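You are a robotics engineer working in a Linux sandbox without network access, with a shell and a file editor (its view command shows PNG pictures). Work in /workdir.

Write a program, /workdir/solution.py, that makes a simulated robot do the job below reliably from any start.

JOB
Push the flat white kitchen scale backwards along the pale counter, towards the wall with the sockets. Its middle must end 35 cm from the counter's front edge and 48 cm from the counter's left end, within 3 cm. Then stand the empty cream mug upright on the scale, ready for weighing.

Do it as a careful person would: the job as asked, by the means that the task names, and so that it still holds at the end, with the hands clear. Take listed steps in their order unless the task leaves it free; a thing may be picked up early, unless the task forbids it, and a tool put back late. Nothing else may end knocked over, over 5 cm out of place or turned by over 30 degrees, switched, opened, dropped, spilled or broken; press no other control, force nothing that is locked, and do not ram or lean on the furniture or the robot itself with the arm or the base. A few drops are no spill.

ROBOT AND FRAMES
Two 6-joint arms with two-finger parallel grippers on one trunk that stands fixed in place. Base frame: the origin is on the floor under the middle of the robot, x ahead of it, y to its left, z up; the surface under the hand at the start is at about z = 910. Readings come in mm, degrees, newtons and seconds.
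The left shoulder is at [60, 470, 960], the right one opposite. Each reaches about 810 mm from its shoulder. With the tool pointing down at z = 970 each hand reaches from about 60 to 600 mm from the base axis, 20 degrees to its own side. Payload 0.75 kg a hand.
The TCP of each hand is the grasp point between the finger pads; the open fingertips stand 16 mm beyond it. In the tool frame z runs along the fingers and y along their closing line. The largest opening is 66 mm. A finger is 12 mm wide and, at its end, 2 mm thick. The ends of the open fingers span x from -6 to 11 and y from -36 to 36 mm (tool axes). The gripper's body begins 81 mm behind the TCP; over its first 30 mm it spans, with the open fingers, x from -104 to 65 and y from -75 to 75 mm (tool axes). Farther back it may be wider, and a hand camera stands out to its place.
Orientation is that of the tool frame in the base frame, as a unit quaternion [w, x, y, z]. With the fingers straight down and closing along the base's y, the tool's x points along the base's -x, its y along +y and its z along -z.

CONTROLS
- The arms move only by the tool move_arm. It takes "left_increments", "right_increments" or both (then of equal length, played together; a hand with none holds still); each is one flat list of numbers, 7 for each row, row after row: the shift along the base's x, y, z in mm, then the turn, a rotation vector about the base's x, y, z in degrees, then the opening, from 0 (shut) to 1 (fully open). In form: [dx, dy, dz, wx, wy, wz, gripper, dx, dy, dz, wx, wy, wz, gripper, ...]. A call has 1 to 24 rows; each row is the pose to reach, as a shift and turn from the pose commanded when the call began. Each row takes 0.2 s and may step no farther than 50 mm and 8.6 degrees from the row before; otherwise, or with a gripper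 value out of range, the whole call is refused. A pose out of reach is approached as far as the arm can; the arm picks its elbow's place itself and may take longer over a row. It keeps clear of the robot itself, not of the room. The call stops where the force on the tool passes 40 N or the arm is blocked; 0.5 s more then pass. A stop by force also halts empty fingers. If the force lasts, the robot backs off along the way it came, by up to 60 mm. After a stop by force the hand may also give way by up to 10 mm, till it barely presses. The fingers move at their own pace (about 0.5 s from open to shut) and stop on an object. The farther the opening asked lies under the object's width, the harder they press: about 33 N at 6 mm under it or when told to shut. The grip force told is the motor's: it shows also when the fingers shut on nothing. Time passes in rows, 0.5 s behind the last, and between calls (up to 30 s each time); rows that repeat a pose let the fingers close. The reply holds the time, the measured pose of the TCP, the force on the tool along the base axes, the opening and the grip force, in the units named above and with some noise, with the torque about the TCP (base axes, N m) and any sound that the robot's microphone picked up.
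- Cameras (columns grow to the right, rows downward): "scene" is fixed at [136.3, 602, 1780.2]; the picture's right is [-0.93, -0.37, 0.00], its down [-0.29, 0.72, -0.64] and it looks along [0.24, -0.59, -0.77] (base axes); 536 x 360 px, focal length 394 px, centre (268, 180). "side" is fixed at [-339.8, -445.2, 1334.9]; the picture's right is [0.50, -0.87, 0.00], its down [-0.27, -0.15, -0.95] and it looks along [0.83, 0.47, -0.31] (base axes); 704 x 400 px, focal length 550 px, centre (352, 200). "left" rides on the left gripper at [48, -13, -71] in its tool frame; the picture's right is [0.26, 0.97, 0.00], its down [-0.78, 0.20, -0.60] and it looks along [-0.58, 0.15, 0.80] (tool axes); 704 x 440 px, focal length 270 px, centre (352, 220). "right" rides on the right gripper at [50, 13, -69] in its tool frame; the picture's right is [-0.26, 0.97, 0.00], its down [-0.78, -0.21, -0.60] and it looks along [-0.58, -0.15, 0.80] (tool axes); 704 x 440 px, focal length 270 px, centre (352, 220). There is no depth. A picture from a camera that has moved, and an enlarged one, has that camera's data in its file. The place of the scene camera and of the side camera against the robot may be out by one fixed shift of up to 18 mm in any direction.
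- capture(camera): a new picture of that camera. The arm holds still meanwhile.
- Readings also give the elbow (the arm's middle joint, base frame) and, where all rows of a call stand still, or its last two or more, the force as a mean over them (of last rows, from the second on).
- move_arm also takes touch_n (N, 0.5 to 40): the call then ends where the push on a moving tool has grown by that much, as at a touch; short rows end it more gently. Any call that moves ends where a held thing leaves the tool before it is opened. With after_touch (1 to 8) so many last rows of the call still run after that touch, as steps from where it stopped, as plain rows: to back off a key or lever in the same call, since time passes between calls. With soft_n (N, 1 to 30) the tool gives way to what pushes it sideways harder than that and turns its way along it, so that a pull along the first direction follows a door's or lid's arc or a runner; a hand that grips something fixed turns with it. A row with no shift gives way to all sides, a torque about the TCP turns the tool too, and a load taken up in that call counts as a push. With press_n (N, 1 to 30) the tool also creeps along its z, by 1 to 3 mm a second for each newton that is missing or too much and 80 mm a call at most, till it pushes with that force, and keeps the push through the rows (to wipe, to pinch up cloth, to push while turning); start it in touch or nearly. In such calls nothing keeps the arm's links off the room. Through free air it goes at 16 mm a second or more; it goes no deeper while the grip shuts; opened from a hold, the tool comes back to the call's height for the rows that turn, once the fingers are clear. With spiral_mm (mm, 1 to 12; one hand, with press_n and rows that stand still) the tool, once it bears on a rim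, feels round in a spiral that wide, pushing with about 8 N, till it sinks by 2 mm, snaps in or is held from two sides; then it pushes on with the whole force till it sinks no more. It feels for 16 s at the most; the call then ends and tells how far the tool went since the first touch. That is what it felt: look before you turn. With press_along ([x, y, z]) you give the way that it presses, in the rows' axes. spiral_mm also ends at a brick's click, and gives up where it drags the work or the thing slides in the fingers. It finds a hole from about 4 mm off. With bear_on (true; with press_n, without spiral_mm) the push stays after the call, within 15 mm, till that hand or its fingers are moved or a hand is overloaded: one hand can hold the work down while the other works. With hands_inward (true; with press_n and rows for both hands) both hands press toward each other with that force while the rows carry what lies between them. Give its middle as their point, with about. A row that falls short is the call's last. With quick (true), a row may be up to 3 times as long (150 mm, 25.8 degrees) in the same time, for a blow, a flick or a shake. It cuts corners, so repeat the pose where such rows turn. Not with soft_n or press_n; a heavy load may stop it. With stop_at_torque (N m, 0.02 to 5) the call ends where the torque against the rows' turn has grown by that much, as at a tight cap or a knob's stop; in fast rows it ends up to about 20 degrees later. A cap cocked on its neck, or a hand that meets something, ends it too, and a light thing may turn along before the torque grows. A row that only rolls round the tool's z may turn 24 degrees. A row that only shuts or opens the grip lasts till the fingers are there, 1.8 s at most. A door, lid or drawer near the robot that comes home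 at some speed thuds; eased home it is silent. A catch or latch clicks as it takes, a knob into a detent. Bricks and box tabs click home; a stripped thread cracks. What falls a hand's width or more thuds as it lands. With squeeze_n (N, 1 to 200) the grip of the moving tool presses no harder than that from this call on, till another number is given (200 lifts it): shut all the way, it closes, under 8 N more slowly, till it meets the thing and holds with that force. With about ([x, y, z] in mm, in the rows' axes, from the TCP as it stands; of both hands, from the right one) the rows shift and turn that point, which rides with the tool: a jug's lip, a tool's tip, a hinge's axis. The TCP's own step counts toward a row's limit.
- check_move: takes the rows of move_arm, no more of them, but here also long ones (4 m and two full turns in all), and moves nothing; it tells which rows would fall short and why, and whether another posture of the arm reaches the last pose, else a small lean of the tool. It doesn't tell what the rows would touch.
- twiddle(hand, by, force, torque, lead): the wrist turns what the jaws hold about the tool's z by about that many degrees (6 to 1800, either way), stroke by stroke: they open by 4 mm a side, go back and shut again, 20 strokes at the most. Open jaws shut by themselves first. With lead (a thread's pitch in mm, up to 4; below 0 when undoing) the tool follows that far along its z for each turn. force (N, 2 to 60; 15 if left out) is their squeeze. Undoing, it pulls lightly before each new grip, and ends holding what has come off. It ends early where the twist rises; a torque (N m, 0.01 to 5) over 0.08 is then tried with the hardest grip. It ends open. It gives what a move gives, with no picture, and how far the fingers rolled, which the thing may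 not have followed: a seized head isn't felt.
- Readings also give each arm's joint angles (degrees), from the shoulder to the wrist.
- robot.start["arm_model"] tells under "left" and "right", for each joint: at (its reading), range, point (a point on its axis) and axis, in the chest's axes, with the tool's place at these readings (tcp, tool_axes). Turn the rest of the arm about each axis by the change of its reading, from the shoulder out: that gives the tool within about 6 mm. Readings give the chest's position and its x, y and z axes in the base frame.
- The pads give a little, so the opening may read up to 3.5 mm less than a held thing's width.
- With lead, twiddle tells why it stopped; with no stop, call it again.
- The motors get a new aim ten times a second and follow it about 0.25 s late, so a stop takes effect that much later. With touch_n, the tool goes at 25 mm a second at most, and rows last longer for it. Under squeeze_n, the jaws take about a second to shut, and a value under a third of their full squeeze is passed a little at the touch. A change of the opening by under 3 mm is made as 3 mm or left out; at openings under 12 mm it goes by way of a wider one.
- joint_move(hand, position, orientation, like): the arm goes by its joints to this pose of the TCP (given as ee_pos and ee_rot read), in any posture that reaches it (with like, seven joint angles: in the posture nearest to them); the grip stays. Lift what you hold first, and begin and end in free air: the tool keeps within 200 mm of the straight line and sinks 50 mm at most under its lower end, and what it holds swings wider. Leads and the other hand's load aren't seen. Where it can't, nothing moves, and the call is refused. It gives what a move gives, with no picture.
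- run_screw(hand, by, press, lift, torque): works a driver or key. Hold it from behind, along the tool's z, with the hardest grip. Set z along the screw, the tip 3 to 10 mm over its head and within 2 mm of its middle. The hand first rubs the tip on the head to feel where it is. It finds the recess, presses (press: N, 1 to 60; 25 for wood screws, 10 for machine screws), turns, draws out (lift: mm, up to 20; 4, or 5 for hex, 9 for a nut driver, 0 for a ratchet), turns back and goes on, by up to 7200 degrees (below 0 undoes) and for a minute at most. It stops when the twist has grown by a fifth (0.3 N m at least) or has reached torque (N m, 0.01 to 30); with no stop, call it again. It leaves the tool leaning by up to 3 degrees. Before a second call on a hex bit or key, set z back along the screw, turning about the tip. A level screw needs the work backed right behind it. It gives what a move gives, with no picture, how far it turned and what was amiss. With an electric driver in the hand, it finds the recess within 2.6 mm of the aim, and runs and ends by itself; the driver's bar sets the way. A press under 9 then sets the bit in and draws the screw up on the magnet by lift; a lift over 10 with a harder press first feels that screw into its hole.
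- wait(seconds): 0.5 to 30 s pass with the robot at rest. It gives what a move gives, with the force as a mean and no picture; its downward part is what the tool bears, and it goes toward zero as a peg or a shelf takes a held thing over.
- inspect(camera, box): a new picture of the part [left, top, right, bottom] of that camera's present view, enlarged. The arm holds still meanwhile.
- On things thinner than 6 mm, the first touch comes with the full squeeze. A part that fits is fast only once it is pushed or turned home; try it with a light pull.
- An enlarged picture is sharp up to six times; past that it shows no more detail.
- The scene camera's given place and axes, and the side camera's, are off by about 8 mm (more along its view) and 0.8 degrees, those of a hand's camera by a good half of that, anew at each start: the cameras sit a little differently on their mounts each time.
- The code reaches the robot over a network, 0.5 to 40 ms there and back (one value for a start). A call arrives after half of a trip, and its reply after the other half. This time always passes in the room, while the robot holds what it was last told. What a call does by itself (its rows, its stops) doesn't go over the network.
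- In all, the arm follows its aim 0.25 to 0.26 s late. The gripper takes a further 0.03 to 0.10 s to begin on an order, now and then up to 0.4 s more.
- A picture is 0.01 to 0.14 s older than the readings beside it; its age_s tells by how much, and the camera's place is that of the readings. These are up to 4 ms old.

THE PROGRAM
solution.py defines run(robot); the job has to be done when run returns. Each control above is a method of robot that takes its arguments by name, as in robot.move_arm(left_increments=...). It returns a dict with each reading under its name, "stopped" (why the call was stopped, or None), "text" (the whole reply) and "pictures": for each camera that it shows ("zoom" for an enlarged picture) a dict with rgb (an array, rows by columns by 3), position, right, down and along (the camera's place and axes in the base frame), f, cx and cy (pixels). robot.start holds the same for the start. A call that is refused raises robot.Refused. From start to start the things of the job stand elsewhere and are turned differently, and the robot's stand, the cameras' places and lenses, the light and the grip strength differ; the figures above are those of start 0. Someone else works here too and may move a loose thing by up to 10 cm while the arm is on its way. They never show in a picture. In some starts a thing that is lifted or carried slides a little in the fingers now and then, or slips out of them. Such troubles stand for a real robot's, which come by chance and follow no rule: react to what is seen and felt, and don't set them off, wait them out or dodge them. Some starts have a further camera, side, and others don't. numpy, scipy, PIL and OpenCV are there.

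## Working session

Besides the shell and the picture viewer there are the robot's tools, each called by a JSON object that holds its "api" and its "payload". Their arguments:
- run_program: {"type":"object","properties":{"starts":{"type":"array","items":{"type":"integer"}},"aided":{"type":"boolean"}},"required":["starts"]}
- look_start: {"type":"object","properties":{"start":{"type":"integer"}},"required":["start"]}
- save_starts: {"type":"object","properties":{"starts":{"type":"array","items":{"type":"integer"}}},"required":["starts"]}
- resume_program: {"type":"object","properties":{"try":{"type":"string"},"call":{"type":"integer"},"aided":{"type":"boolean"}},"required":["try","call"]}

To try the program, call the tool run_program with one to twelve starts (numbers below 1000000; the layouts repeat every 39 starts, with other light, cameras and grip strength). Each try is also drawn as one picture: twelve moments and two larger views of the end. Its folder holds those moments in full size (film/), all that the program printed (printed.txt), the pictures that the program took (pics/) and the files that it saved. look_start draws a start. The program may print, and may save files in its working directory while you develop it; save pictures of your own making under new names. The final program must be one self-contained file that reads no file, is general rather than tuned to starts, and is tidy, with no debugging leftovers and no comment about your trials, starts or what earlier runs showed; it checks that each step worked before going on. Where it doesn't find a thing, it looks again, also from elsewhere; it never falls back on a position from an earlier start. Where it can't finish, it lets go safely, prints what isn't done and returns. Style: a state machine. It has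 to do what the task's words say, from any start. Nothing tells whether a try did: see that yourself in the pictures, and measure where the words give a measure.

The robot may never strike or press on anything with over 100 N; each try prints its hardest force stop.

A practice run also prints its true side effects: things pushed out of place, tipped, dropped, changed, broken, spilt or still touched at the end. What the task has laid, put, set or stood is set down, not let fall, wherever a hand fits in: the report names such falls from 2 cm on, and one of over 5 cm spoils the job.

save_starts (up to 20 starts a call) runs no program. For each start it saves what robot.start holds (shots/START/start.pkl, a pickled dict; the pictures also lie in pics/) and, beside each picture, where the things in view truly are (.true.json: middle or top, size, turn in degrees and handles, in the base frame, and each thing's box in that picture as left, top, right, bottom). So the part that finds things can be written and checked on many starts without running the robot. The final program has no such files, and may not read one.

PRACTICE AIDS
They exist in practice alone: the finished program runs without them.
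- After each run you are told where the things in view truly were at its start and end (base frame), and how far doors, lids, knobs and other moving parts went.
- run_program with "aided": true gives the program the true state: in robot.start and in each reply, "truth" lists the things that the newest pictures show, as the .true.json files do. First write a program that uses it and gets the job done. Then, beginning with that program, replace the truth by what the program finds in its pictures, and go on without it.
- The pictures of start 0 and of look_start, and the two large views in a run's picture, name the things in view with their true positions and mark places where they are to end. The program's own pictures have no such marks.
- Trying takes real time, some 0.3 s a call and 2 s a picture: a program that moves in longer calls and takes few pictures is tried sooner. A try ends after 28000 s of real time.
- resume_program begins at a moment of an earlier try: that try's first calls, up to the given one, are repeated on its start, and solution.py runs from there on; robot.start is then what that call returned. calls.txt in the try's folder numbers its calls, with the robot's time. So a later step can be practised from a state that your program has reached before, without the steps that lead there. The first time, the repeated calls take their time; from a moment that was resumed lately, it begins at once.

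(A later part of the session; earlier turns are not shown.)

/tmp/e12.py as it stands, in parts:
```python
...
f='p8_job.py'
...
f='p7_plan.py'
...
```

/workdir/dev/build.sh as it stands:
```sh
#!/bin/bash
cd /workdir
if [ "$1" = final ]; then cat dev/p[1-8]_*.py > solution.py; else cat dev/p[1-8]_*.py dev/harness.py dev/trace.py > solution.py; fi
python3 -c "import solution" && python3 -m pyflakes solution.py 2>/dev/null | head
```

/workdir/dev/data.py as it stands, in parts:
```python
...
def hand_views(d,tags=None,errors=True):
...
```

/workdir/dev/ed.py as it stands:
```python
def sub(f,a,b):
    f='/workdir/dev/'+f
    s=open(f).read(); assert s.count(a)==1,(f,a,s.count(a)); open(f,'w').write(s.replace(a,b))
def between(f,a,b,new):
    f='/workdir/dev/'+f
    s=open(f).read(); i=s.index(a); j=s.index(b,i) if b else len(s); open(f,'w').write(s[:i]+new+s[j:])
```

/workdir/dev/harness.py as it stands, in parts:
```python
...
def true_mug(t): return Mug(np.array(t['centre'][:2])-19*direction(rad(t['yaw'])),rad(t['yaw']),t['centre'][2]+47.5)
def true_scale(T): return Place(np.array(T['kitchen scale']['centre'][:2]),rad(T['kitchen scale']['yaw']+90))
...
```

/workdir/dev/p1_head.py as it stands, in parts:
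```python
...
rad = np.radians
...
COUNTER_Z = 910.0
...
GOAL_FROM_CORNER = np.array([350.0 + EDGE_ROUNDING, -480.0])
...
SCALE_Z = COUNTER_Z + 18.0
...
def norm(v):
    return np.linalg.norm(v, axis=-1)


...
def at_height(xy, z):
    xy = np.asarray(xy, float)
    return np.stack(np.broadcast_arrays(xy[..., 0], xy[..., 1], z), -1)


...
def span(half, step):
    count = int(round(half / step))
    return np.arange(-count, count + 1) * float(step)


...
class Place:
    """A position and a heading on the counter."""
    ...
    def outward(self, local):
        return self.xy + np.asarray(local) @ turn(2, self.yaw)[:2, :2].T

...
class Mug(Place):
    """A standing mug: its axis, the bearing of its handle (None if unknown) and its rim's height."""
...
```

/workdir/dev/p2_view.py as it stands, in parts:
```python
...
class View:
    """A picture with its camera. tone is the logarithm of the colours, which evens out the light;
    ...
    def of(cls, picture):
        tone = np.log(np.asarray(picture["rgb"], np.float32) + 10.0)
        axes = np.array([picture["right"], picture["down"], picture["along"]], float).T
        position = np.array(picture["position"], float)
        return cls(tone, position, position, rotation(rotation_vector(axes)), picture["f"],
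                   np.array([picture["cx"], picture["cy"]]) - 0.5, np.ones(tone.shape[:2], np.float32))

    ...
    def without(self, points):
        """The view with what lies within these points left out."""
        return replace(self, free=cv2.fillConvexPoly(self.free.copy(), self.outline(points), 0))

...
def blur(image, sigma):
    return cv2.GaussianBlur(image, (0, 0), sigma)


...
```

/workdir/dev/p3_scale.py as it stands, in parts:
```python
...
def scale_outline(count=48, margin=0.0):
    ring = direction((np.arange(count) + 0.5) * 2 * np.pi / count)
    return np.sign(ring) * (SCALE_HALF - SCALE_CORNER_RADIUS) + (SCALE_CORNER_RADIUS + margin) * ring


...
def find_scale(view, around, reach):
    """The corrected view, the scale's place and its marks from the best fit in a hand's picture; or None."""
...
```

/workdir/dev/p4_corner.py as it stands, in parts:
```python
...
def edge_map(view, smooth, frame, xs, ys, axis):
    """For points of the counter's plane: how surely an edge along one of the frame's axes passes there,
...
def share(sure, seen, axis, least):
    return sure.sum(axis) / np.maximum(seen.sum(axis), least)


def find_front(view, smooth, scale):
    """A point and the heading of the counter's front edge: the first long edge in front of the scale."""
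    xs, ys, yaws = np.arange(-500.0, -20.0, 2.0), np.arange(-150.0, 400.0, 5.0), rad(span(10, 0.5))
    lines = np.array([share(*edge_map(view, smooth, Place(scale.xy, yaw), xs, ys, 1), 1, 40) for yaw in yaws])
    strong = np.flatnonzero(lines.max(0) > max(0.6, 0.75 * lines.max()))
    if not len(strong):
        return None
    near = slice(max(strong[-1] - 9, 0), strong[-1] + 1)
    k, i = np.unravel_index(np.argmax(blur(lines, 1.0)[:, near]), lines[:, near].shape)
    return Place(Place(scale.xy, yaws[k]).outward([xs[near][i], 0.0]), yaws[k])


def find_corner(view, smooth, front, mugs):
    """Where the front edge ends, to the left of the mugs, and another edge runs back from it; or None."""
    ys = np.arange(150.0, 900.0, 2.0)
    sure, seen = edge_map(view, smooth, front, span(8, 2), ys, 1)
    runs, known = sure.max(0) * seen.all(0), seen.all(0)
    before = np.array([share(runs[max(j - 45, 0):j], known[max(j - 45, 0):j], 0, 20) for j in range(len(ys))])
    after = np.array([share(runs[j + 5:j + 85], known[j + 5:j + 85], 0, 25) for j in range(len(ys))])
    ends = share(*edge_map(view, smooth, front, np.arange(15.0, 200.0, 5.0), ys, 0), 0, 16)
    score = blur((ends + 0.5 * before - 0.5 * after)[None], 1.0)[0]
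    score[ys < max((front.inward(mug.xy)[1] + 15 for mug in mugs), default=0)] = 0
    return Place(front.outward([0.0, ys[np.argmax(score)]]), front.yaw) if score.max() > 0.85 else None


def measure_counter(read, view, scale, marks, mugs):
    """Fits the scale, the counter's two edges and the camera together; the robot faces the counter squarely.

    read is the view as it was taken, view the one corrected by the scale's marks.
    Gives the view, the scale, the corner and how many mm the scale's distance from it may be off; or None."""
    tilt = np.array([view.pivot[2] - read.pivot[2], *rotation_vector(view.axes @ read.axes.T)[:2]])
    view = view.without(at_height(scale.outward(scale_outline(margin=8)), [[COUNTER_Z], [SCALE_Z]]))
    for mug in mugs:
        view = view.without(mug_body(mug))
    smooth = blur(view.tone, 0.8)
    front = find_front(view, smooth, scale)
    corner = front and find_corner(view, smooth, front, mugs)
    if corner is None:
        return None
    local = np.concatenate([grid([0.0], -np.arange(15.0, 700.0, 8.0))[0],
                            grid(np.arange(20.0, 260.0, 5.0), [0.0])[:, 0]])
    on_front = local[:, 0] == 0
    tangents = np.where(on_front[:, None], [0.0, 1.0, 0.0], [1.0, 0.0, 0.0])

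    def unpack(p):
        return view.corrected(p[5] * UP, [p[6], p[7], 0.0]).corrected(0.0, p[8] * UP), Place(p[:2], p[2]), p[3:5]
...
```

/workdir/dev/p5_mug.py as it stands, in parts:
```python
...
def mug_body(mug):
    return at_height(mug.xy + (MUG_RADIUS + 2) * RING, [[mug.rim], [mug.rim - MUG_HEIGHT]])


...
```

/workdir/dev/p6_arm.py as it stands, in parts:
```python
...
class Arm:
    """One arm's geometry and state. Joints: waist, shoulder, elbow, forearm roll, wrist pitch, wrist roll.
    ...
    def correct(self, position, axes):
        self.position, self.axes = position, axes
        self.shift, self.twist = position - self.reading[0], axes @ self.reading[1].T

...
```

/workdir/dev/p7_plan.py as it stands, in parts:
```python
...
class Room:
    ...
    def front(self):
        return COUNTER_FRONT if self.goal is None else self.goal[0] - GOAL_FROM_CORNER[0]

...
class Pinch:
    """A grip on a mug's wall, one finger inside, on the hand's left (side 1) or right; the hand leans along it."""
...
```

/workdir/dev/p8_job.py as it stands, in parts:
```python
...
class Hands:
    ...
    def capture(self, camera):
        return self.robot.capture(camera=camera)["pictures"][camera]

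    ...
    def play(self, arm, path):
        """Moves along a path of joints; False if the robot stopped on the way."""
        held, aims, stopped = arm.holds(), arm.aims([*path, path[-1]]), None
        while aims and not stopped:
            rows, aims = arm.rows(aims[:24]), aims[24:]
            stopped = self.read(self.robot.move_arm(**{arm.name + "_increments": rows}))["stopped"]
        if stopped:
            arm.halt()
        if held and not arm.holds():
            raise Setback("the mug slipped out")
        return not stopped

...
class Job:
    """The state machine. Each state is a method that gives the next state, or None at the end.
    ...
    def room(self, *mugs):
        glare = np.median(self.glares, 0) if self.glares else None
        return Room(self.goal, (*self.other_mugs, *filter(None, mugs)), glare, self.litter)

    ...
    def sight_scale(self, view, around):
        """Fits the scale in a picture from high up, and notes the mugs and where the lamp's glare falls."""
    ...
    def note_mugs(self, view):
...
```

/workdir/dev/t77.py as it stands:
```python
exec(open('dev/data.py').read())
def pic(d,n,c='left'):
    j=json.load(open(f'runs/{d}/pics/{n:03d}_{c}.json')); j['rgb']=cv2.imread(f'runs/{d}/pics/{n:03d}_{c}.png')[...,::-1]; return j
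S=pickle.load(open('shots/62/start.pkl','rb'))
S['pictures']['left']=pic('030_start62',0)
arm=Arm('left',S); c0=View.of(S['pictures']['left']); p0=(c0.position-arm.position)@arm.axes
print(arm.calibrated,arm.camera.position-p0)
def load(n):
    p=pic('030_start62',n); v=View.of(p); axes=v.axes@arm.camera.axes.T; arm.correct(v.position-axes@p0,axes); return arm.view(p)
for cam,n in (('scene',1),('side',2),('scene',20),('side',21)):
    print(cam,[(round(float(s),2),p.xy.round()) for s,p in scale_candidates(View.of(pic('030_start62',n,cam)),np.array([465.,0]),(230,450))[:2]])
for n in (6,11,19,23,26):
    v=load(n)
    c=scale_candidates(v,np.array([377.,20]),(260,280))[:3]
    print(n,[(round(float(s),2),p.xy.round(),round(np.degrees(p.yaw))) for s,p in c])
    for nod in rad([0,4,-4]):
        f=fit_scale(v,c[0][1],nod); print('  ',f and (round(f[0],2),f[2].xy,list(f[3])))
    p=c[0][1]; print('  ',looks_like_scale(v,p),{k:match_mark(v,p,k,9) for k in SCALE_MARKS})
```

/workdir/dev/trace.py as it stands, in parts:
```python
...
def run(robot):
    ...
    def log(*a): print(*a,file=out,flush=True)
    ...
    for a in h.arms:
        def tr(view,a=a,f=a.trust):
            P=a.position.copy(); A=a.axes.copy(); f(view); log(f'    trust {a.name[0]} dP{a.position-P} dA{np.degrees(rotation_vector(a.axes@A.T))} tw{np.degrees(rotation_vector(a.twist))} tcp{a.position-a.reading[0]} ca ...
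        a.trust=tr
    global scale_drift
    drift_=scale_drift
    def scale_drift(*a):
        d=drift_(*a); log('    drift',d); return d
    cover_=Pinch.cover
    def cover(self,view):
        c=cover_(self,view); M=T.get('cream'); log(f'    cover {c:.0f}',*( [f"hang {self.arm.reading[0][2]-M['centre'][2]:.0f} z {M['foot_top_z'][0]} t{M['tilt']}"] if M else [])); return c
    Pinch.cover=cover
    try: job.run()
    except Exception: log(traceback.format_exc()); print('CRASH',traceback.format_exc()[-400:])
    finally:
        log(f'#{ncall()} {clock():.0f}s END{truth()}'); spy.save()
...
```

View /workdir/v/a.png

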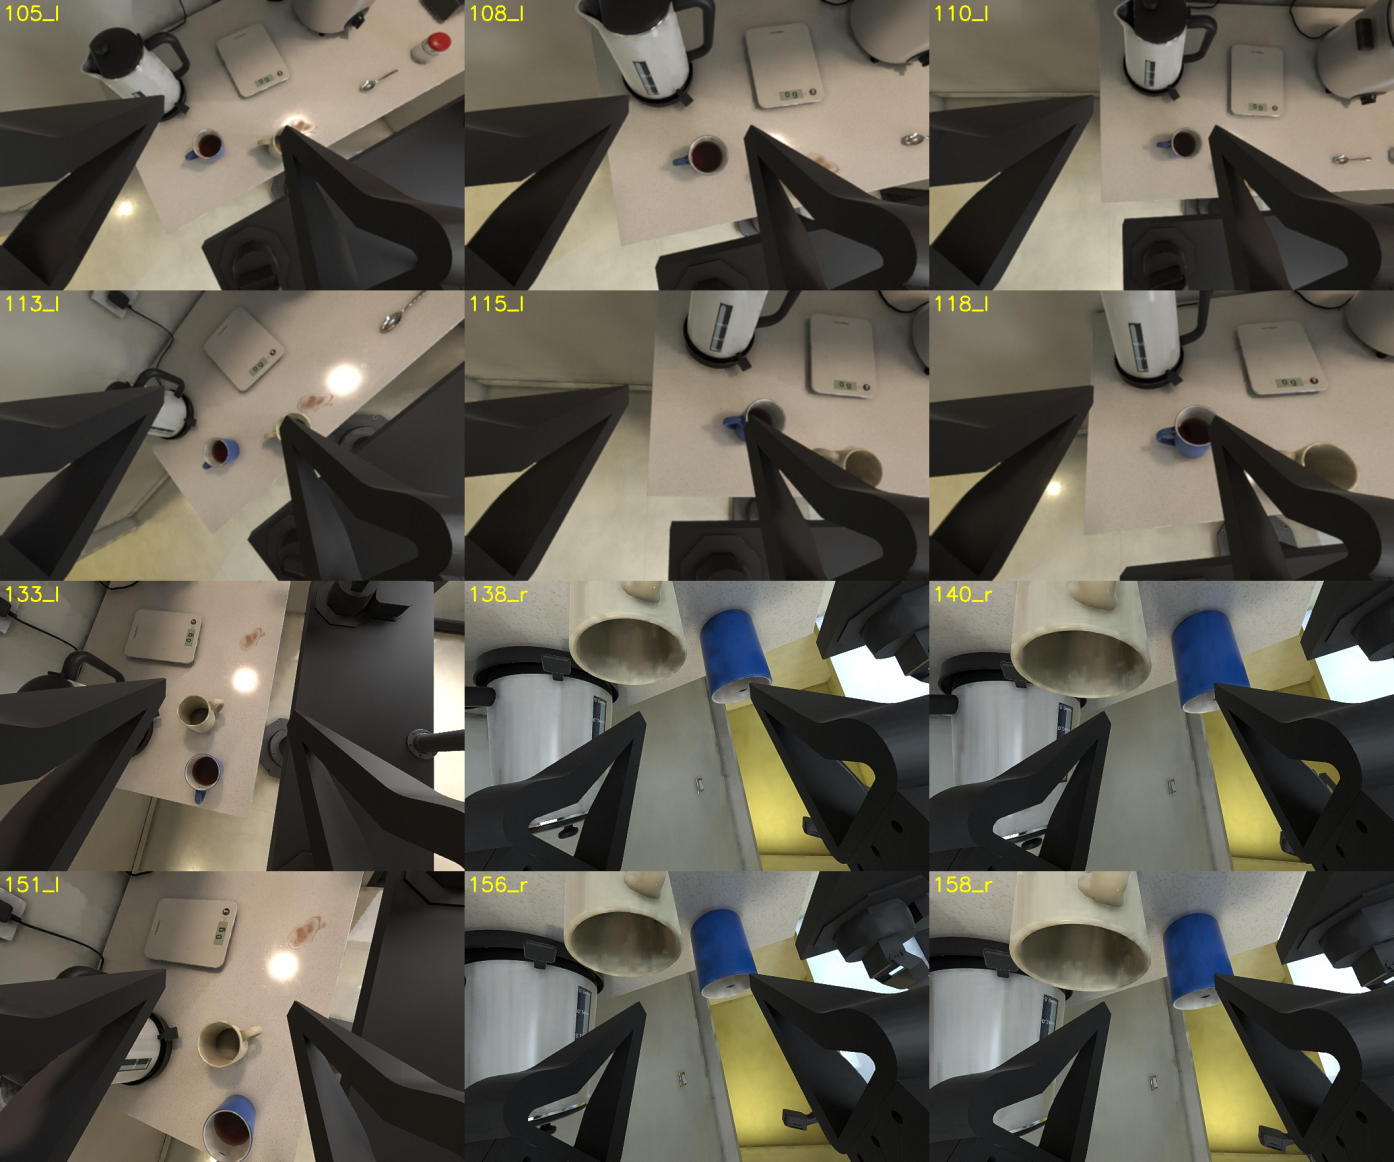

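```bash
cd /workdir && cat > dev/t81.py <<'EOF'
exec(open('dev/t77.py').read().split('S=pickle')[0])
S=pickle.load(open('shots/62/start.pkl','rb')); D='032_start101'
S['pictures']['left']=pic(D,0)
arm=Arm('left',S); c0=View.of(S['pictures']['left']); p0=(c0.position-arm.position)@arm.axes
def load(n):
    p=pic(D,n); v=View.of(p); axes=v.axes@arm.camera.axes.T; arm.correct(v.position-axes@p0,axes); return arm.view(p)
mugs=[Mug(np.array([430.,413]),rad(90)),Mug(np.array([337.,229]),rad(61))]
for n in (6,9,11,64,105,108,110,113,115,118,124,129,131,134):
    read=load(n); fit=find_scale(read,np.array([500.,120]),(260,280))
    if not fit: print(n,'no scale'); continue
    view,scale,marks=fit
    v=view.without(at_height(scale.outward(scale_outline(margin=8)), [[COUNTER_Z], [SCALE_Z]]))
    for m in mugs: v=v.without(mug_body(m))
    sm=blur(v.tone,.8); front=find_front(v,sm,scale); corner=front and find_corner(v,sm,front,mugs)
    m=measure_counter(read,*fit,mugs)
    print(n,arm.calibrated,len(marks),'logo' in marks,scale.xy,front and (front.xy,round(np.degrees(front.yaw))),corner and corner.xy,m and (m[2],m[2]+GOAL_FROM_CORNER-m[1].xy,round(m[3],1)))
EOF
python3 dev/t81.py; cp solution.py /tmp/final_032.py; cat > solution.py <<'EOF'
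def run(robot):
    s=robot.start
    print({k:s[k] for k in ('right_ee_pos','right_force','right_joint angles','stopped')}); r=robot.capture(camera='right'); print([(t['centre'],t['tilt']) for t in r['truth'] if t['name']=='mug'])
EOF
```

```text
6 no scale
9 False 4 True [375.4  17.6] (array([267.4,  21.4]), -2) None None
11 False 4 True [368.8  16.7] None None None
64 False 4 True [516.9 125.8] (array([272.9, 128. ]), 0) None None
105 False 4 True [627.5 154. ] (array([213.5, 157.6]), 0) None None
108 False 4 True [626.4 159.6] (array([263.3, 134.2]), 4) None None
110 False 4 True [622.8 154.1] (array([247.2, 137.7]), 2) None None
113 False 4 True [630.7 154.8] None None None
115 False 4 True [623.  156.2] (array([191.4, 201.6]), -6) None None
118 False 4 True [626.2 159.3] (array([201. , 185.3]), -4) None None
124 False 4 True [631.  170.9] (array([233.3, 153.6]), 2) None None
129 False 4 True [620.4 153.6] None None None
131 False 4 True [626.7 151.1] (array([272.7, 154.2]), 0) None None
134 no scale
```

{"api": "resume_program", "payload": {"try": "032_start107", "call": 121, "aided": true}}

```text
start 107: the program ran to its end; ended at 163 s after 1 calls; force stops 0; side effects: none; picture: runs/033_start107/film.png
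truly, at the start (base frame, mm): kitchen scale middle [365.0, -132.0, 919.0], turned -90.0 degrees; tea counter worktop top [579.0, -450.0, 910.0], turned -90.0 degrees; mug middle [434.0, 57.0, 957.0], turned -143.0 degrees; kitchen scale tare button middle [279.0, -187.0, 929.0], slid to -0.0 (shut 0.0, open 2.0); mug middle [394.0, 218.0, 957.0], turned 90.0 degrees; teaspoon middle [370.0, -500.0, 917.0], turned 90.0 degrees; kettle switch middle [573.0, 83.0, 948.0], turned to 0.0 degrees (shut 0.0, open 14.0); electric cooking pot heat dial middle [553.0, -510.0, 962.0], turned to 210.0 degrees (shut 210.0, open 0.0); kettle lid middle [671.0, 135.0, 1125.0], turned to -0.0 degrees (shut 0.0, open 82.0); top tea counter drawer middle [516.0, -12.0, 787.0], slid to 0.0 (shut 0.0, open 475.0); kettle middle [670.0, 107.0, 1024.0], turned -90.0 degrees; electric cooking pot lid middle [683.0, -510.0, 1125.0], turned -90.0 degrees; kettle base middle [670.0, 138.0, 921.0], turned -90.0 degrees; dial middle [380.0, -670.0, 958.0], turned to 0.0 degrees (shut 0.0, open 355.0)
truly, at the end (base frame, mm): kitchen scale middle [627.0, -169.0, 919.0], turned -87.0 degrees; tea counter worktop top [579.0, -450.0, 910.0], turned -90.0 degrees; mug middle [434.0, 57.0, 957.0], turned -143.0 degrees; mug middle [394.0, 218.0, 957.0], turned 90.0 degrees; kettle switch middle [573.0, 83.0, 948.0], turned to 0.0 degrees (shut 0.0, open 14.0); top tea counter drawer middle [516.0, -12.0, 787.0], slid to 0.0 (shut 0.0, open 475.0); kettle middle [670.0, 107.0, 1024.0], turned -90.0 degrees; kettle base middle [670.0, 138.0, 921.0], turned -90.0 degrees; kettle lid middle [671.0, 135.0, 1125.0], turned to -0.0 degrees (shut 0.0, open 82.0); kitchen scale tare button middle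 [544.0, -228.0, 929.0], slid to -0.0 (shut 0.0, open 2.0); second tea counter drawer middle [516.0, -12.0, 641.0], slid to 0.0 (shut 0.0, open 475.0); kettle base cord middle [844.0, 12.0, 950.0]
truly, parts that move: kitchen scale tare button slides from 0 (shut) to 2 (open) mm: -0 at the start, -0 to -0 on the way, -0 at the end; kettle switch turns from 0 (shut) to 14 (open) degrees: 0 at the start, 0 to 0 on the way, 0 at the end; electric cooking pot heat dial turns from 210 (shut) to 0 (open) degrees: 210 at the start, 210 to 210 on the way, 210 at the end; kettle lid turns from 0 (shut) to 82 (open) degrees: -0 at the start, -0 to -0 on the way, -0 at the end; top tea counter drawer slides from 0 (shut) to 475 (open) mm: 0 at the start, 0 to 0 on the way, 0 at the end; dial turns from 0 (shut) to 355 (open) degrees: 0 at the start, 0 to 0 on the way, 0 at the end; second tea counter drawer slides from 0 (shut) to 475 (open) mm: 0 at the start, 0 to 0 on the way, 0 at the end
{'right_ee_pos': [413.2, 77.3, 988.3], 'right_force': [17.7, 24.2, 3.4], 'right_joint angles': [53.5, 38.9, 0.0, 53.1, 15.4, 52.8, -24.0], 'stopped': None}
[([434.0, 57.0, 957.0], 0), ([394.0, 218.0, 957.0], 0)]
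```

{"api": "save_starts", "payload": {"starts": [101]}}

```text
shots/101: start.pkl, pics/000_scene.true.json, pics/000_right.true.json, pics/000_left.true.json, pics/000_side.true.json
```

```bash
cd /workdir && cp /tmp/final_032.py solution.py && sed -i 's#shots/62#shots/101#' dev/t81.py && python3 dev/t81.py
```

```text
6 True 3 True [381.5  15. ] (array([231.5,  16.3]), 0) None None
9 True 4 True [372.5  15.2] (array([264.6,  19. ]), -2) [286.5 644.6] (array([266.2, 646.6]), array([249.3, 149.2]), np.float64(9.3))
11 True 4 True [367.   13.1] (array([259.1,  16.9]), -2) [281.1 646.5] (array([266.8, 644.9]), array([249.8, 151.3]), np.float64(5.3))
64 True 4 True [517.5 121.6] (array([269.5, 125.9]), -1) [278.5 639.8] (array([273.4, 640.6]), array([108.8,  35.1]), np.float64(4.8))
105 True 4 True [627.1 149.7] (array([209.2, 160.6]), -2) None None
108 True 4 True [626.9 155.6] (array([274.9, 158.7]), 0) [279.1 642.7] (array([275.7, 642.1]), array([0.3, 0.7]), np.float64(5.6))
110 True 4 True [623.7 149.9] (array([267.9, 159.2]), -2) [280.5 643. ] (array([275.3, 642.3]), array([-2.4,  3.7]), np.float64(5.1))
113 True 4 True [630.4 150.2] (array([259.2, 104.6]), 7) None None
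115 True 4 True [623.5 152.8] (array([256.9, 120.7]), 5) None None
118 True 4 True [626.9 155.6] (array([218.9, 159.2]), 0) None None
124 True 4 True [632.6 165.4] (array([224.6, 161.9]), 0) None None
129 True 4 True [621.3 149.9] None None None
131 True 4 True [625.3 147.3] (array([267.5, 156.7]), -2) [280.1 638.5] (array([270. , 637.1]), array([-2.7,  2.6]), np.float64(5.3))
134 no scale
```

```bash
cd /workdir && cat > dev/t82.py <<'EOF'
exec(open('dev/t81.py').read().split('mugs=[')[0])
exec(open('dev/p8_job.py').read())
job=Job.__new__(Job); job.mug=None; job.other_mugs=[]; job.glares=[]; job.goal=None; job.litter=[]
class H: left=arm
job.hands=H; job.scale=Place(np.array([377.,20]))
for n in (6,9,11,64,105,108,110,113,115,118,124,129,131):
    if n==105: job.scale=Place(np.array([627.,160]))
    if n==64: job.scale=Place(np.array([517.,120]))
    read=load(n); fit=job.sight_scale(read,job.scale.xy)
    m=fit and measure_counter(read,*fit,job.room(job.mug).mugs)
    if m: job.scale=m[1]; job.note_mugs(m[0])
    print(n,bool(fit),m and (m[2],round(m[3],1)),job.mug and job.mug.xy,[o.xy for o in job.other_mugs])
EOF
python3 dev/t82.py; cat runs/032_start101/printed.txt; sed -n '74,100p' runs/032_start101/calls.txt | sed 's/move_arm/m/; s/capture/C/; s/ s / /' | tr '\n' ';'
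```

```text
6 True None [343. 226.] []
9 True (array([266.2, 646.6]), np.float64(9.2)) [335.5 230.2] [array([428.5, 414.7])]
11 True (array([266.7, 645. ]), np.float64(5.3)) [335.5 226.7] [array([430. , 411.2])]
64 True (array([273.4, 640.6]), np.float64(4.8)) [338.5 225.5] [array([434.5, 408.5])]
105 True None [338.5 225.5] [array([433. , 402.6])]
108 True (array([275.7, 642.1]), np.float64(5.6)) [338.5 225.5] [array([433. , 402.6])]
110 True (array([275.3, 642.3]), np.float64(5.1)) [338.5 225.5] [array([434.5, 406.7])]
113 True None [338.5 225.5] [array([439. , 402.4])]
115 True None [332.5 225.4] [array([439. , 402.4])]
118 True None [335.5 227.8] [array([428.5, 404.8])]
124 True None [335.5 227.8] [array([431.5, 411.2])]
129 True None [335.5 227.8] [array([431.5, 411.2])]
131 True (array([270. , 637.1]), np.float64(5.3)) [335.5 227.8] [array([433. , 405.3])]
survey: the counter's corner isn't to be made out
Done.
74 98.8 m;75 98.9 C;76 100.6 m;77 100.7 C;78 102.2 m;79 102.2 C;80 103.2 m;81 103.2 C;82 104.8 m;83 104.8 C;84 106.1 m;85 107.5 m;86 110.0 m;87 115.2 m;88 115.2 C;89 119.4 m;90 119.4 C;91 123.0 m;92 123.0 C;93 127.9 m;94 127.9 C;95 132.8 m;96 132.9 C;97 136.4 m;98 136.5 C;99 143.8 m;100 149.2 m;
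```

```bash
cd /workdir && cat > dev/t83.py <<'EOF'
exec(open('dev/t81.py').read().split('mugs=[')[0])
rng=np.random.default_rng(1); load(6)
for n in (105,108,110,113,115,118,124,129,131):
    read=load(n); row=[]
    for k in range(4):
        mugs=[Mug(np.array([433.,405])+rng.normal(0,3,2),rad(90)),Mug(np.array([337.,226])+rng.normal(0,3,2),rad(61))]
        fit=find_scale(read,np.array([627.,160])+rng.normal(0,5,2),(260,280)); m=fit and measure_counter(read,*fit,mugs)
        row.append(m and (m[2].round().tolist(),round(float(m[3]),1)))
    view,scale,marks=fit
    v=view.without(at_height(scale.outward(scale_outline(margin=8)), [[COUNTER_Z], [SCALE_Z]]))
    for m in mugs: v=v.without(mug_body(m))
    sm=blur(v.tone,.8)
    xs, ys, yaws = np.arange(-500.0, -20.0, 2.0), np.arange(-150.0, 400.0, 5.0), rad(span(10, 0.5))
    lines = np.array([share(*edge_map(v, sm, Place(scale.xy, yaw), xs, ys, 1), 1, 40) for yaw in yaws])
    best=lines.max(0); pk=[i for i in range(1,len(xs)-1) if best[i]>.45 and best[i]==best[max(i-6,0):i+7].max()]
    print(n,row,[(int(xs[i]),round(float(best[i]),2),round(float(np.degrees(yaws[lines[:,i].argmax()])),1)) for i in pk])
EOF
python3 dev/t83.py
```

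```text
105 [None, None, None, None] [(-420, 1.0, -1.0), (-374, 0.7, 6.5), (-354, 0.57, -0.5)]
108 [([276.0, 642.0], 5.6), ([276.0, 642.0], 5.6), ([276.0, 642.0], 5.6), ([276.0, 642.0], 5.6)] [(-404, 0.84, -2.5), (-358, 0.96, -1.5)]
110 [([275.0, 642.0], 5.1), ([275.0, 642.0], 5.1), ([275.0, 642.0], 5.1), ([275.0, 642.0], 5.1)] [(-420, 0.82, -4.0), (-398, 0.78, -2.0), (-342, 0.66, 0.5)]
113 [None, None, None, None] [(-426, 0.78, -1.5), (-374, 0.62, 7.0), (-356, 0.57, -1.5)]
115 [None, None, None, None] [(-424, 0.8, -3.5), (-404, 0.77, -2.0), (-370, 0.71, 5.0)]
118 [None, None, None, None] [(-422, 0.9, -2.5), (-420, 0.9, -2.0), (-350, 0.6, 0.0)]
124 [None, None, None, None] [(-410, 0.97, 0.5), (-354, 0.7, 0.5)]
129 [None, None, None, None] [(-464, 0.51, -8.5)]
131 [([270.0, 637.0], 5.3), ([270.0, 637.0], 5.3), ([270.0, 637.0], 5.3), ([270.0, 637.0], 5.3)] [(-424, 1.0, -1.5), (-420, 1.0, -0.5), (-362, 0.89, -2.0)]
```

```bash
cd /workdir && cmp solution.py /tmp/final_032.py && mkdir -p dev/bak032 && cp dev/p[1-8]_*.py dev/bak032/ && cp solution.py dev/bak032/solution.py && python3 - <<'EOF'
import sys; sys.path.insert(0,'/workdir/dev')
from ed import *
sub('trace.py','''    cover_=Pinch.cover''','''    global measure_counter
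    mc_=measure_counter
    def measure_counter(*a):
        m=mc_(*a); log('    counter',m and (m[2],round(float(m[3]),1)),list(a[3]),[x.xy for x in a[4]]); return m
    cover_=Pinch.cover''')
EOF
dev/build.sh
```

```text
(no output)
```

{"api": "run_program", "payload": {"starts": [101], "aided": true}}

```text
start 101: the program ran to its end; ended at 202 s after 143 calls; force stops 0; side effects: none; picture: runs/035_start101/film.png
truly, at the start (base frame, mm): kitchen scale middle [377.0, 20.0, 919.0], turned -90.0 degrees; tea counter worktop top [579.0, -100.0, 910.0], turned -90.0 degrees; mug middle [346.0, 246.0, 957.0], turned 61.0 degrees; kitchen scale tare button middle [291.0, -35.0, 929.0], slid to -0.0 (shut 0.0, open 2.0); teaspoon middle [370.0, -150.0, 917.0], turned 90.0 degrees; mug middle [430.0, 432.0, 957.0], turned 90.0 degrees; dial middle [380.0, -320.0, 958.0], turned to 0.0 degrees (shut 0.0, open 355.0); electric cooking pot heat dial middle [553.0, -160.0, 962.0], turned to 210.0 degrees (shut 210.0, open 0.0); kitchen timer middle [380.0, -320.0, 927.0], turned -90.0 degrees; kettle switch middle [573.0, 433.0, 948.0], turned to 0.0 degrees (shut 0.0, open 14.0); top tea counter drawer middle [516.0, 338.0, 787.0], slid to 0.0 (shut 0.0, open 475.0); kettle lid middle [671.0, 485.0, 1125.0], turned to -0.0 degrees (shut 0.0, open 82.0); electric cooking pot lid middle [683.0, -160.0, 1125.0], turned -90.0 degrees; kettle middle [670.0, 457.0, 1024.0], turned -90.0 degrees; electric cooking pot middle [683.0, -160.0, 1005.0], turned -90.0 degrees
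truly, at the end (base frame, mm): kitchen scale middle [627.0, 165.0, 919.0], turned -94.0 degrees; tea counter worktop top [579.0, -100.0, 910.0], turned -90.0 degrees; mug middle [641.0, 165.0, 975.0], turned 54.0 degrees; mug middle [430.0, 432.0, 957.0], turned 90.0 degrees; dial middle [380.0, -320.0, 958.0], turned to 0.0 degrees (shut 0.0, open 355.0); kitchen timer middle [380.0, -320.0, 927.0], turned -90.0 degrees; induction plate heat dial middle [429.0, -660.0, 947.0], turned to 210.0 degrees (shut 210.0, open 0.0); kettle switch middle [573.0, 433.0, 948.0], turned to 0.0 degrees (shut 0.0, open 14.0); kettle lid middle [671.0, 485.0, 1125.0], turned to -0.0 degrees (shut 0.0, open 82.0); induction plate middle [605.0, -580.0, 942.0], turned -90.0 degrees; kettle middle [670.0, 457.0, 1024.0], turned -90.0 degrees; teaspoon middle [370.0, -150.0, 917.0], turned 90.0 degrees
truly, parts that move: kitchen scale tare button slides from 0 (shut) to 2 (open) mm: -0 at the start, -0 to -0 on the way, -0 at the end; dial turns from 0 (shut) to 355 (open) degrees: 0 at the start, 0 to 0 on the way, 0 at the end; electric cooking pot heat dial turns from 210 (shut) to 0 (open) degrees: 210 at the start, 210 to 210 on the way, 210 at the end; kettle switch turns from 0 (shut) to 14 (open) degrees: 0 at the start, 0 to 0 on the way, 0 at the end; top tea counter drawer slides from 0 (shut) to 475 (open) mm: 0 at the start, 0 to 0 on the way, 0 at the end; kettle lid turns from 0 (shut) to 82 (open) degrees: -0 at the start, -0 to -0 on the way, -0 at the end; induction plate heat dial turns from 210 (shut) to 0 (open) degrees: 210 at the start, 210 to 210 on the way, 210 at the end; left tea counter cupboard door turns from 0 (shut) to 94 (open) degrees: 0 at the start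, 0 to 0 on the way, 0 at the end
Done.
```

```bash
cd /workdir && cp dev/bak032/solution.py solution.py; d=$(ls -d runs/*_start101 | tail -1); echo $d; grep -E "counter|SURVEY|!!" $d/trace.txt | cut -c1-170
```

```text
runs/035_start101
#5 9s SURVEY |TS[377.  20.]0 d[ 4.6 -6.1]-1.2 TM[336.8 229.4] z910.0 t0 d[ 6.2 -4.3]-4
    counter (array([266.3, 645.9]), 9.3) ['left end', 'right end', 'button', 'logo'] [array([437.5, 411.2]), array([340. , 228.2])]
    counter (array([267.4, 643.9]), 5.3) ['left end', 'right end', 'button', 'logo'] [array([433. , 408.1]), array([332.5, 228.1])]
#48 59s SURVEY |TS[517. 132.]-1 d[-6.2 -1.5]1.8 TM[336.8 229.4] z910.0 t0 d[-1.3 -3.3]-1
    counter (array([273.5, 642.3]), 4.6) ['left end', 'right end', 'button', 'logo'] [array([436. , 407.5]), array([337., 226.])]
#85 107s SURVEY |TS[627. 165.]-4 d[-3.7  7.3]3.1 TM[336.8 229.4] z910.0 t0 d[ 4.7 -4.2]-145
    counter None ['left end', 'right end', 'button', 'logo'] [array([436. , 404.8]), array([341.5, 225.2])]
    counter None ['left end', 'right end', 'button', 'logo'] [array([436. , 404.8]), array([341.5, 225.2])]
    counter (array([275.5, 641.7]), 5.1) ['left end', 'right end', 'button', 'logo'] [array([431.5, 406. ]), array([341.5, 225.2])]
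#129 165s SURVEY |TS[627. 165.]-4 d[10.  -7.2]0.7 TM[629.8 149.6] z928.0 t0 d[-3.4 13.9]0
    counter (array([261.3, 637.4]), 7.5) ['left end', 'right end', 'button'] [array([427. , 413.2]), array([624.4, 138.9])]
    counter (array([261. , 637.4]), 9.5) ['left end', 'right end', 'button'] [array([425.5, 400.8]), array([624.4, 130.8])]
    counter (array([266.6, 641.1]), 8.1) ['left end', 'right end', 'button'] [array([425.5, 400.8]), array([628.9, 129.5])]
    counter None ['left end', 'right end', 'button', 'logo'] [array([427. , 406.6]), array([631.7, 140.9])]
    counter (array([266.5, 641.2]), 9.6) ['left end', 'right end', 'button'] [array([427. , 406.6]), array([632.4, 140.3])]
```

```bash
cd /workdir && cat > /tmp/new_corner.py <<'EOF'
def find_fronts(view, smooth, scale):
    """Points and headings of the long edges that may be the counter's front: the clear ones, the nearest first,
    and then the faint ones, as the floor beyond may have the counter's shade."""
    xs, ys, yaws = np.arange(-500.0, -20.0, 2.0), np.arange(-150.0, 400.0, 5.0), rad(span(10, 0.5))
    lines = np.array([share(*edge_map(view, smooth, Place(scale.xy, yaw), xs, ys, 1), 1, 40) for yaw in yaws])
    clear, fronts = max(0.6, 0.75 * lines.max()), []
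    strong = np.flatnonzero(lines.max(0) > clear)
    lines = blur(lines, 1.0)
    if len(strong):
        first = max(strong[-1] - 9, 0)
        k, i = np.unravel_index(np.argmax(lines[:, first:strong[-1] + 1]), (len(yaws), strong[-1] + 1 - first))
        fronts.append((k, first + i))
    peaks = np.argwhere((lines == cv2.dilate(lines, np.ones((7, 11)))) & (lines > FAINT))
    fronts += sorted((p for p in peaks if not fronts or p[1] > fronts[0][1] - 5), key=lambda p: -lines[tuple(p)])[:4]
    return [Place(Place(scale.xy, yaws[k]).outward([xs[i], 0.0]), yaws[k]) for k, i in fronts]
EOF
cat > dev/t84.py <<'EOF'
exec(open('dev/data.py').read())
from multiprocessing import Pool
cv2.setNumThreads(1)
FAINT=0.4
exec(open('/tmp/new_corner.py').read())
old_front=find_front
def one(d):
    global find_front
    out=[]
    for tag,a,v,rgb,T in hand_views(d,('survey',),errors=False):
        if 'kitchen scale' not in T: continue
        S=true_scale(T); mugs=[true_mug(T[k]) for k in('cream','blue') if k in T]
        fit=find_scale(v,S.xy,(260,280))
        if not fit: continue
        W=T['tea counter worktop']['top']; want=np.array([W[0]+51,W[1]+270])-S.xy
        def res():
            m=measure_counter(v,*fit,mugs); return m and (round(float(norm(m[2]+GOAL_FROM_CORNER-m[1].xy-want)),1),round(float(m[3]),1))
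        find_front=old_front; o=res(); n=o
        if not o:
            for k in range(5):
                find_front=lambda *a:(find_fronts(*a)+[None]*5)[k]
                n=res()
                if n: break
        out.append((d[5:],a.n,o,n))
    return out
D=[d for r in sys.argv[1:] for d in sorted(glob.glob(f'runs/{r}_*'))]
R=sum(Pool(4).map(one,D,1),[])
print(len(R),'old ok',sum(bool(r[2]) for r in R),'err',np.percentile([r[2][0] for r in R if r[2]],[50,95,100]))
print('gained',[(r[0],r[1],r[3]) for r in R if r[3] and not r[2]]); print('still none',sum(not r[3] for r in R))
EOF
time timeout 560 python3 dev/t84.py 013 014 015 017 018 022 028 035
```

```text
543 old ok 524 err [ 4.7  9.9 55.9]
gained [('014_start42', 11, (3.2, 3.3)), ('035_start101', 88, (6.7, 6.1)), ('035_start101', 90, (5.6, 5.6))]
still none 16
real	6m15.492s
user	12m5.877s
sys	0m6.601s
```

```bash
cd /workdir && cat > /tmp/e4.py <<'EOF'
import sys; sys.path.insert(0,'/workdir/dev')
from ed import *
between('p4_corner.py','def find_front(','def find_corner','''def find_fronts(view, smooth, scale):
    """Points and headings of what may be the counter's front edge: the first clear long edge in front of the scale,
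    then fainter ones that are no farther off, as the floor may have the counter's shade."""
    xs, ys, yaws = np.arange(-500.0, -20.0, 2.0), np.arange(-150.0, 400.0, 5.0), rad(span(10, 0.5))
    lines = np.array([share(*edge_map(view, smooth, Place(scale.xy, yaw), xs, ys, 1), 1, 40) for yaw in yaws])
    first_clear = xs[lines.max(0) > max(0.6, 0.75 * lines.max())].max(initial=xs[0])
    lines = blur(lines, 1.0) * (xs > first_clear - 19)
    peaks = np.argwhere((lines == cv2.dilate(lines, np.ones((7, 11)))) & (lines > 0.4))
    return [Place(Place(scale.xy, yaws[k]).outward([xs[i], 0.0]), yaws[k])
            for k, i in sorted(peaks, key=lambda peak: -lines[tuple(peak)])[:4]]


''')
sub('p4_corner.py','''    front = find_front(view, smooth, scale)
    corner = front and find_corner(view, smooth, front, mugs)
''','''    corners = (find_corner(view, smooth, front, mugs) for front in find_fronts(view, smooth, scale))
    corner = next(filter(None, corners), None)
''')
EOF
python3 /tmp/e4.py && cat > dev/t85.py <<'EOF'
exec(open('dev/data.py').read())
from multiprocessing import Pool
cv2.setNumThreads(1)
new=measure_counter
G=dict(globals()); exec(open('dev/bak032/p4_corner.py').read(),G); old=G['measure_counter']
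def one(d):
    out=[]
    for tag,a,v,rgb,T in hand_views(d,('survey',),errors=False):
        if 'kitchen scale' not in T: continue
        S=true_scale(T); mugs=[true_mug(T[k]) for k in('cream','blue') if k in T]
        fit=find_scale(v,S.xy,(260,280))
        if not fit: continue
        W=T['tea counter worktop']['top']; want=np.array([W[0]+51,W[1]+270])-S.xy
        def res(f):
            m=f(v,*fit,mugs); return m and (round(float(norm(m[2]+GOAL_FROM_CORNER-m[1].xy-want)),1),round(float(m[3]),1))
        out.append((d[5:],a.n,res(old),res(new)))
    return out
D=[d for r in sys.argv[1:] for d in sorted(glob.glob(f'runs/{r}_*'))]
R=sum(Pool(4).map(one,D,1),[])
print(len(R),'old ok',sum(bool(r[2]) for r in R),'new ok',sum(bool(r[3]) for r in R))
print('differ',[r for r in R if r[2]!=r[3]]); print('large',[r for r in R if r[3] and r[3][0]>14])
EOF
time timeout 575 python3 dev/t85.py 013 014 015 017 018 022 028 035
```

```text
543 old ok 524 new ok 527
differ [('014_start42', 11, None, (3.2, 3.3)), ('035_start101', 88, None, (6.7, 6.1)), ('035_start101', 90, None, (5.6, 5.6))]
large [('014_start44', 141, (15.6, 9.8), (15.6, 9.8)), ('017_start54', 132, (16.2, 4.5), (16.2, 4.5)), ('017_start82', 185, (15.6, 8.2), (15.6, 8.2)), ('022_start139', 113, (20.7, 9.5), (20.7, 9.5)), ('028_start92', 19, (55.9, 10.2), (55.9, 10.2)), ('028_start95', 108, (17.9, 10.5), (17.9, 10.5)), ('028_start95', 110, (15.2, 9.3), (15.2, 9.3))]
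real	8m6.088s
user	15m22.235s
sys	0m6.757s
```

```bash
cd /workdir && dev/build.sh final && mkdir -p dev/bak036 && cp dev/p[1-8]_*.py solution.py dev/bak036/ && awk 'length>120{print FILENAME": "FNR}' solution.py; grep -cE "open\(|pickle|truth|Spy|trace\.txt|find_front\(" solution.py; wc -l solution.py; tail -4 solution.py
```

```text
0
1799 solution.py


def run(robot):
    Job(robot).run()
```

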